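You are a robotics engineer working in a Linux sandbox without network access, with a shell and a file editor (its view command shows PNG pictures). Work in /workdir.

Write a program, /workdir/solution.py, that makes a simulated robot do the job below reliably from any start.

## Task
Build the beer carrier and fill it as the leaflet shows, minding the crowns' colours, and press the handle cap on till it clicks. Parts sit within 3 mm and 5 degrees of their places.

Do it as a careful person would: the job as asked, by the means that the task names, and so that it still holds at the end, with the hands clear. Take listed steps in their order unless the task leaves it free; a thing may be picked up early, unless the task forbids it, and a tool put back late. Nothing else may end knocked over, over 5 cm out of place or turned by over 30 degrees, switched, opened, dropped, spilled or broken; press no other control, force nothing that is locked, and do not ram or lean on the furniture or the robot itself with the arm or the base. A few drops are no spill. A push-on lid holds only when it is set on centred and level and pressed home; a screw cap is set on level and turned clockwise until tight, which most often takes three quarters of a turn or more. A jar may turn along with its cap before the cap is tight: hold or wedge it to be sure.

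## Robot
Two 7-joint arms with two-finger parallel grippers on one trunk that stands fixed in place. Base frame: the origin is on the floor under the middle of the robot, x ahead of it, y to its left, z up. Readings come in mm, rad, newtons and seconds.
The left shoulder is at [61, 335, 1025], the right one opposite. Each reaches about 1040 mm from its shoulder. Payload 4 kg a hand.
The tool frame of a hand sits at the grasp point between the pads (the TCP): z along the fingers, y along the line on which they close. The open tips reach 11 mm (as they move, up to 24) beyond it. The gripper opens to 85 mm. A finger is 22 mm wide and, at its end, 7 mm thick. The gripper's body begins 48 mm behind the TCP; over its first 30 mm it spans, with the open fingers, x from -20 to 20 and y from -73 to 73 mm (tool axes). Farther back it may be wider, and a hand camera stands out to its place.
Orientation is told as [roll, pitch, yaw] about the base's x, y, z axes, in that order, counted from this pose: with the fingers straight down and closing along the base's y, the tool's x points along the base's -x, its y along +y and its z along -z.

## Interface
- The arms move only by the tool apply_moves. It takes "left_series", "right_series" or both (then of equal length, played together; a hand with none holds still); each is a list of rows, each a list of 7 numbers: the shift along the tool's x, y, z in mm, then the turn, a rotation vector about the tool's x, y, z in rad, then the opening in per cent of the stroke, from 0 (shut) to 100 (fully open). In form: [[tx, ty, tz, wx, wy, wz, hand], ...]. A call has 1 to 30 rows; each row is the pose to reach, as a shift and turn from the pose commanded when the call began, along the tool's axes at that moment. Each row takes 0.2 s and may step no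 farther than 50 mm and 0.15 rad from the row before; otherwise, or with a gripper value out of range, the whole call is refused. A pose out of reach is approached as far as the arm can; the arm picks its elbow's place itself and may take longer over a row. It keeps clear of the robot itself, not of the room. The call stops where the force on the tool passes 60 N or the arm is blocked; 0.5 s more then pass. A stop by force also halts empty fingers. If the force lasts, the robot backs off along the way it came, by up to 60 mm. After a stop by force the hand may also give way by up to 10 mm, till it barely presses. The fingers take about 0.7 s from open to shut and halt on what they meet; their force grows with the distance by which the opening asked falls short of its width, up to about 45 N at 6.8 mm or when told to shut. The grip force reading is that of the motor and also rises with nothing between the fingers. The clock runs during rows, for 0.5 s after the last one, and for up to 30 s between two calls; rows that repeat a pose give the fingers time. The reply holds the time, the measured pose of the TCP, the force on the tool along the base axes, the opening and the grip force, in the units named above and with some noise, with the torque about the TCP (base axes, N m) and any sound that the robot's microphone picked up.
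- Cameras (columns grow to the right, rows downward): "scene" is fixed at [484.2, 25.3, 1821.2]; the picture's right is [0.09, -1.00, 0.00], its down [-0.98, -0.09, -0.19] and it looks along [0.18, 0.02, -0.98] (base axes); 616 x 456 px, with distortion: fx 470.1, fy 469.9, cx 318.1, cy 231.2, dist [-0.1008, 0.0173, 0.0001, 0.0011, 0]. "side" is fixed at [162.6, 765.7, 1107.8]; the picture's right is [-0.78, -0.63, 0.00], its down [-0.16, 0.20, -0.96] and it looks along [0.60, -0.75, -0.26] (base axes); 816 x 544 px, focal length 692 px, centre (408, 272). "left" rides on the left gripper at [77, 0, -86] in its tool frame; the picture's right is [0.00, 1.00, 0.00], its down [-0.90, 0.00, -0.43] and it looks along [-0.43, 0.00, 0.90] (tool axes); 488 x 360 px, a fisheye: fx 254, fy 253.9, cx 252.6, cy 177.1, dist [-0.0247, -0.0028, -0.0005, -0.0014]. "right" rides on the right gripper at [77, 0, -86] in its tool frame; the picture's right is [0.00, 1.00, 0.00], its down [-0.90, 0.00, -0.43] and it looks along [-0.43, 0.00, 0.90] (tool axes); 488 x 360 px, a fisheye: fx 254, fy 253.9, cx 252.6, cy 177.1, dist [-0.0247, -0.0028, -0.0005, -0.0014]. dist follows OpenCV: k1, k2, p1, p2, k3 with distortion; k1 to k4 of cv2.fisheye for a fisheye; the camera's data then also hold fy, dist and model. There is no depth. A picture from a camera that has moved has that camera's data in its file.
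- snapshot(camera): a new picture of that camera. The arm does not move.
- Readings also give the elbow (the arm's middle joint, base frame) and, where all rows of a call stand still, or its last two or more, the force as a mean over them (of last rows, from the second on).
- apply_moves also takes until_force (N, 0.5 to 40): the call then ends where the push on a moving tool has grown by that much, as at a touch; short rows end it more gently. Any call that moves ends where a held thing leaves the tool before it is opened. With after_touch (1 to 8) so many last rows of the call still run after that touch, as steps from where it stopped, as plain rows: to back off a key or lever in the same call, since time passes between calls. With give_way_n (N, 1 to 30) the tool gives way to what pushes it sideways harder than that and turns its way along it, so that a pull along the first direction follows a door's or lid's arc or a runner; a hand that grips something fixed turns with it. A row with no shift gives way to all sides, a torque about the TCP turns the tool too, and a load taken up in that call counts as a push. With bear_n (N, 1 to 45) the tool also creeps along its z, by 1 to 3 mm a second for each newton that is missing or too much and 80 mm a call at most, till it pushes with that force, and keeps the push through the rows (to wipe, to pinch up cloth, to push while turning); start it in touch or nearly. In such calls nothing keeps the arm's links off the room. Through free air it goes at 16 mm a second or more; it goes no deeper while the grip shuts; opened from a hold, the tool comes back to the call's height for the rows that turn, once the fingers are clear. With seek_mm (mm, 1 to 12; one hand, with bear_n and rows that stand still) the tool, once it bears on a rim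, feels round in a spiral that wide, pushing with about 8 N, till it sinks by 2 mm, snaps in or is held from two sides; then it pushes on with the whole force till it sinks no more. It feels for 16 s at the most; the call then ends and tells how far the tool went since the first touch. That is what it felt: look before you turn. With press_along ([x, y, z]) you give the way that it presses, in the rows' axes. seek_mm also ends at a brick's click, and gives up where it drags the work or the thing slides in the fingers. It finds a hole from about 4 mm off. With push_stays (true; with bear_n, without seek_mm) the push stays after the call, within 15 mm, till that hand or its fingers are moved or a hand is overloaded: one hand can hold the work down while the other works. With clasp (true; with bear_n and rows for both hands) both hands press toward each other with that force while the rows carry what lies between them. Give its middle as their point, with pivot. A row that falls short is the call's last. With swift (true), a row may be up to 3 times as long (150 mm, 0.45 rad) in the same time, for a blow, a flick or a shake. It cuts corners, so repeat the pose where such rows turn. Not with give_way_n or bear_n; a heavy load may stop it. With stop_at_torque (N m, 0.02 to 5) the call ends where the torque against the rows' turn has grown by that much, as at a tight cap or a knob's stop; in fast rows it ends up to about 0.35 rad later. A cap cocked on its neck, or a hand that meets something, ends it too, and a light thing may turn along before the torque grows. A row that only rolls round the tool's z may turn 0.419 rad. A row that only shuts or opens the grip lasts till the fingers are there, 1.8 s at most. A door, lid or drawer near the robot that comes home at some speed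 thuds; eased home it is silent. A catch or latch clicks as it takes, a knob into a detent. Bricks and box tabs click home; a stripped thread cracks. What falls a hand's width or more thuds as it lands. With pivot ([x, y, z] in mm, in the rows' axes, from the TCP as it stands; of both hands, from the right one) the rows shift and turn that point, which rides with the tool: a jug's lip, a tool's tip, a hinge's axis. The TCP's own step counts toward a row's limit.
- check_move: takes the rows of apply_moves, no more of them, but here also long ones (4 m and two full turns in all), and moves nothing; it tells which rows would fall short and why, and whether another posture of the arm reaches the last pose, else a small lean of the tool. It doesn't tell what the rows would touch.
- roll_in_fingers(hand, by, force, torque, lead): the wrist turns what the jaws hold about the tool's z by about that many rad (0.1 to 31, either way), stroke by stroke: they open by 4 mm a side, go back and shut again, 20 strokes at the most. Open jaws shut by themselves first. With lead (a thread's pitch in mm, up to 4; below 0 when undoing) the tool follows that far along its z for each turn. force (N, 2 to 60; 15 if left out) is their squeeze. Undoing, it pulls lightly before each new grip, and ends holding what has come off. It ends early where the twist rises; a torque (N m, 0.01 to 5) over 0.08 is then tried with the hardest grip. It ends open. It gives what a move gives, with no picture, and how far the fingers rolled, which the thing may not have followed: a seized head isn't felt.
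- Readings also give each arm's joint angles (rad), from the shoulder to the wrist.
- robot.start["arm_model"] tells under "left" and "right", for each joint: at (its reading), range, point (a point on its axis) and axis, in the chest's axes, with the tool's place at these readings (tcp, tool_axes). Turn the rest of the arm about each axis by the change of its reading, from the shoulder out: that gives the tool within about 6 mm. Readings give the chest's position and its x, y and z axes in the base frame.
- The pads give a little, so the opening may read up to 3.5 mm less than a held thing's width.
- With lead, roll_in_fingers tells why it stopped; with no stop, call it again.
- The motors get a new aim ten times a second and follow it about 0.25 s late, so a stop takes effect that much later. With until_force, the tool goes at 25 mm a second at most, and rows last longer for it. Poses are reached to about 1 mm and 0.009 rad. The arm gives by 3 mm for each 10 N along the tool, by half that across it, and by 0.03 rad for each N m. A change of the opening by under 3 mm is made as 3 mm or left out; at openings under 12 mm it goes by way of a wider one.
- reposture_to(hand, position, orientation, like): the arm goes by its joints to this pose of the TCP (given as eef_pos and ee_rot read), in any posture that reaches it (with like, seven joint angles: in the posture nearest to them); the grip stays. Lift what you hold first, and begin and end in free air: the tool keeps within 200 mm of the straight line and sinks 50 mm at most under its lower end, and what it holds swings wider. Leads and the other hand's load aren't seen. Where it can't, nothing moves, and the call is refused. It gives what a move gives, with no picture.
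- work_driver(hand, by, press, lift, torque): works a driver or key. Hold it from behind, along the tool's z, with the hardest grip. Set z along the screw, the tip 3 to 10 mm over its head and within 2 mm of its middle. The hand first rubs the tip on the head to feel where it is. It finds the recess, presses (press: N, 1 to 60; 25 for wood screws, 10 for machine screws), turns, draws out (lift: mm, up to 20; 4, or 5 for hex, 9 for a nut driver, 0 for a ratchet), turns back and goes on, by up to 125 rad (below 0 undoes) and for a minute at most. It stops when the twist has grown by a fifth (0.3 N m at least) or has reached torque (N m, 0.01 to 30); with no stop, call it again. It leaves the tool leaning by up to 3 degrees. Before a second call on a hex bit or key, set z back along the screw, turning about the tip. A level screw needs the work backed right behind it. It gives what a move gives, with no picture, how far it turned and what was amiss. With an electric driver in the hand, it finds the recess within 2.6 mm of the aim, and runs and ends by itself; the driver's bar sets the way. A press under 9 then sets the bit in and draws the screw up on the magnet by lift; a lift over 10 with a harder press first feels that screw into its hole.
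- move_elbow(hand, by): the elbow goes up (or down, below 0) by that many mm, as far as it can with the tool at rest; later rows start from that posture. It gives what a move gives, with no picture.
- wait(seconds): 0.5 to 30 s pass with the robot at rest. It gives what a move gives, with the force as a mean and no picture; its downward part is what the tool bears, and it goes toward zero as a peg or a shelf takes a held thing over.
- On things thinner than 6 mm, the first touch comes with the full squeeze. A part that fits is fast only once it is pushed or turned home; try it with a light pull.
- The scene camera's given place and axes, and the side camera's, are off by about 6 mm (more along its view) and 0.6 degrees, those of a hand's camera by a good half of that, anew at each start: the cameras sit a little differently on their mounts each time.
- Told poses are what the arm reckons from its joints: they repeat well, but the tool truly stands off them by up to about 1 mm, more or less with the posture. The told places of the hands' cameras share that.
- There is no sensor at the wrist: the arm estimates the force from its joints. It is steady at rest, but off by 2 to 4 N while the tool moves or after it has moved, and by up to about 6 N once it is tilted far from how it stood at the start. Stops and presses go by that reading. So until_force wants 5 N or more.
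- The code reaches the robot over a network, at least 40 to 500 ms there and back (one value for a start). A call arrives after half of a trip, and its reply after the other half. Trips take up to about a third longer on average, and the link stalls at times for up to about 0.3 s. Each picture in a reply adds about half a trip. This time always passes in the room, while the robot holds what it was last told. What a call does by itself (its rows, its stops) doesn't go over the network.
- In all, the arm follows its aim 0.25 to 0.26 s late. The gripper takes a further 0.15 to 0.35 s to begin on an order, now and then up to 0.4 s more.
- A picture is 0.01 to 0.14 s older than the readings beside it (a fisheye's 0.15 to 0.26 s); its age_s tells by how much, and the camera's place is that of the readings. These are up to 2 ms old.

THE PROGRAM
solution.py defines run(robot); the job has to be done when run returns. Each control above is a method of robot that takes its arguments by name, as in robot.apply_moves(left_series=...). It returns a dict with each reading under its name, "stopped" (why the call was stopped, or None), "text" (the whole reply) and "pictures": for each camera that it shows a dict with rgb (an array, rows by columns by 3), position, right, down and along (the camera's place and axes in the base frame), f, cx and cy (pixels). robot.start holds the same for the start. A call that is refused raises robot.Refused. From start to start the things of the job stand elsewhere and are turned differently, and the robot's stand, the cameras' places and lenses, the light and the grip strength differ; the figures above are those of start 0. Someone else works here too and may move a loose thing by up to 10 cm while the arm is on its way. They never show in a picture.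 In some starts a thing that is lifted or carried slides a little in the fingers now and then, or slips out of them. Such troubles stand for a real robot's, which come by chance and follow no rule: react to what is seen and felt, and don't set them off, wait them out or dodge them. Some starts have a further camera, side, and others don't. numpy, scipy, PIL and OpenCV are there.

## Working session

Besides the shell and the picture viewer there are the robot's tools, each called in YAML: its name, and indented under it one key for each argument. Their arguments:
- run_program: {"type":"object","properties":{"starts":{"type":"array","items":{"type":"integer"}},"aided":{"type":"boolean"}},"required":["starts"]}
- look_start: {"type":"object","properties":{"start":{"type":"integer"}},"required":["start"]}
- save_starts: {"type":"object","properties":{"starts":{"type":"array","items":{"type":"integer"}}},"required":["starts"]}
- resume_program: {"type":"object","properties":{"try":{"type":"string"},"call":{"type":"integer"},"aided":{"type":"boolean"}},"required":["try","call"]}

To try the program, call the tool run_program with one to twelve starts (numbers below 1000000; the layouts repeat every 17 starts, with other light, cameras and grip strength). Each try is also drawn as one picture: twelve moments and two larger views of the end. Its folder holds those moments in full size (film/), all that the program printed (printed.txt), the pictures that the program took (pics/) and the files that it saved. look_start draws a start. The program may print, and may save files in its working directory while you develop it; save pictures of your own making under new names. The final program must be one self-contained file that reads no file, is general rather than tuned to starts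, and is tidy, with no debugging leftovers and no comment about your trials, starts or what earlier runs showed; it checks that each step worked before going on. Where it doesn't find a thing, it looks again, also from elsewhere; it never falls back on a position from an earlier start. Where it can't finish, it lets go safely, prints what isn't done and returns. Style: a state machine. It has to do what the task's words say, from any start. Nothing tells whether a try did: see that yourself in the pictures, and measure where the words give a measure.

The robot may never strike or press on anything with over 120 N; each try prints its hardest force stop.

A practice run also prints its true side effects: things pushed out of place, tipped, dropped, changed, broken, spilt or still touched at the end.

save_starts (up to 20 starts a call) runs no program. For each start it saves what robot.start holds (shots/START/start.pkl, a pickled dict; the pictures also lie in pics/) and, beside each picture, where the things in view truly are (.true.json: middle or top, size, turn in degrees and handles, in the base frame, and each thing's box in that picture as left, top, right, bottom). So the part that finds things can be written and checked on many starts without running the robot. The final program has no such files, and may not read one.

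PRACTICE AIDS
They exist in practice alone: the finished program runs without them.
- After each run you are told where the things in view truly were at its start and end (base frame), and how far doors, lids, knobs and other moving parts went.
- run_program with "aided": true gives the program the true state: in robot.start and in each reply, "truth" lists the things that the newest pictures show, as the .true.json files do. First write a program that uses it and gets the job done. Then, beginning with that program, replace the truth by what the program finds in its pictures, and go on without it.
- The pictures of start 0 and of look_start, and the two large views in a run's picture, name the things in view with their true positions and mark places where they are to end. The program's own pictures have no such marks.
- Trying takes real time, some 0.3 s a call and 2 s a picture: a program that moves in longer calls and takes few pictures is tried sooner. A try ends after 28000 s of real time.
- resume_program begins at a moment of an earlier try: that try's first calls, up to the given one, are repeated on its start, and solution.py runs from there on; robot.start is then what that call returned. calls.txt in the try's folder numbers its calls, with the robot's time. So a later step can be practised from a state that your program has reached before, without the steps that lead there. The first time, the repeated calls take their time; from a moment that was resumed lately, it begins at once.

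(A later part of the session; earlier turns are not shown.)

View /workdir/runs/030_start138/film.png

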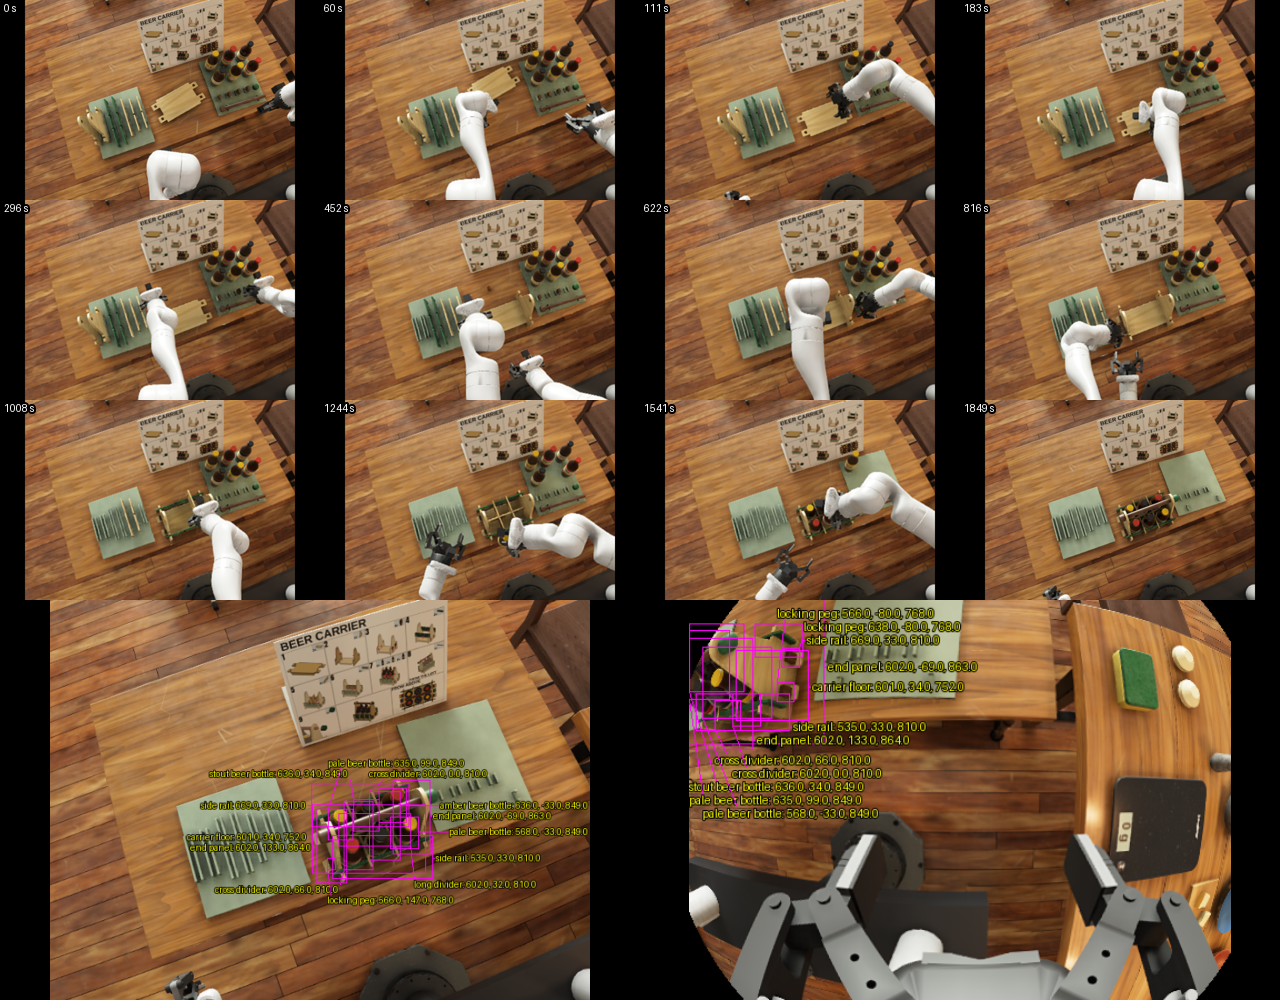

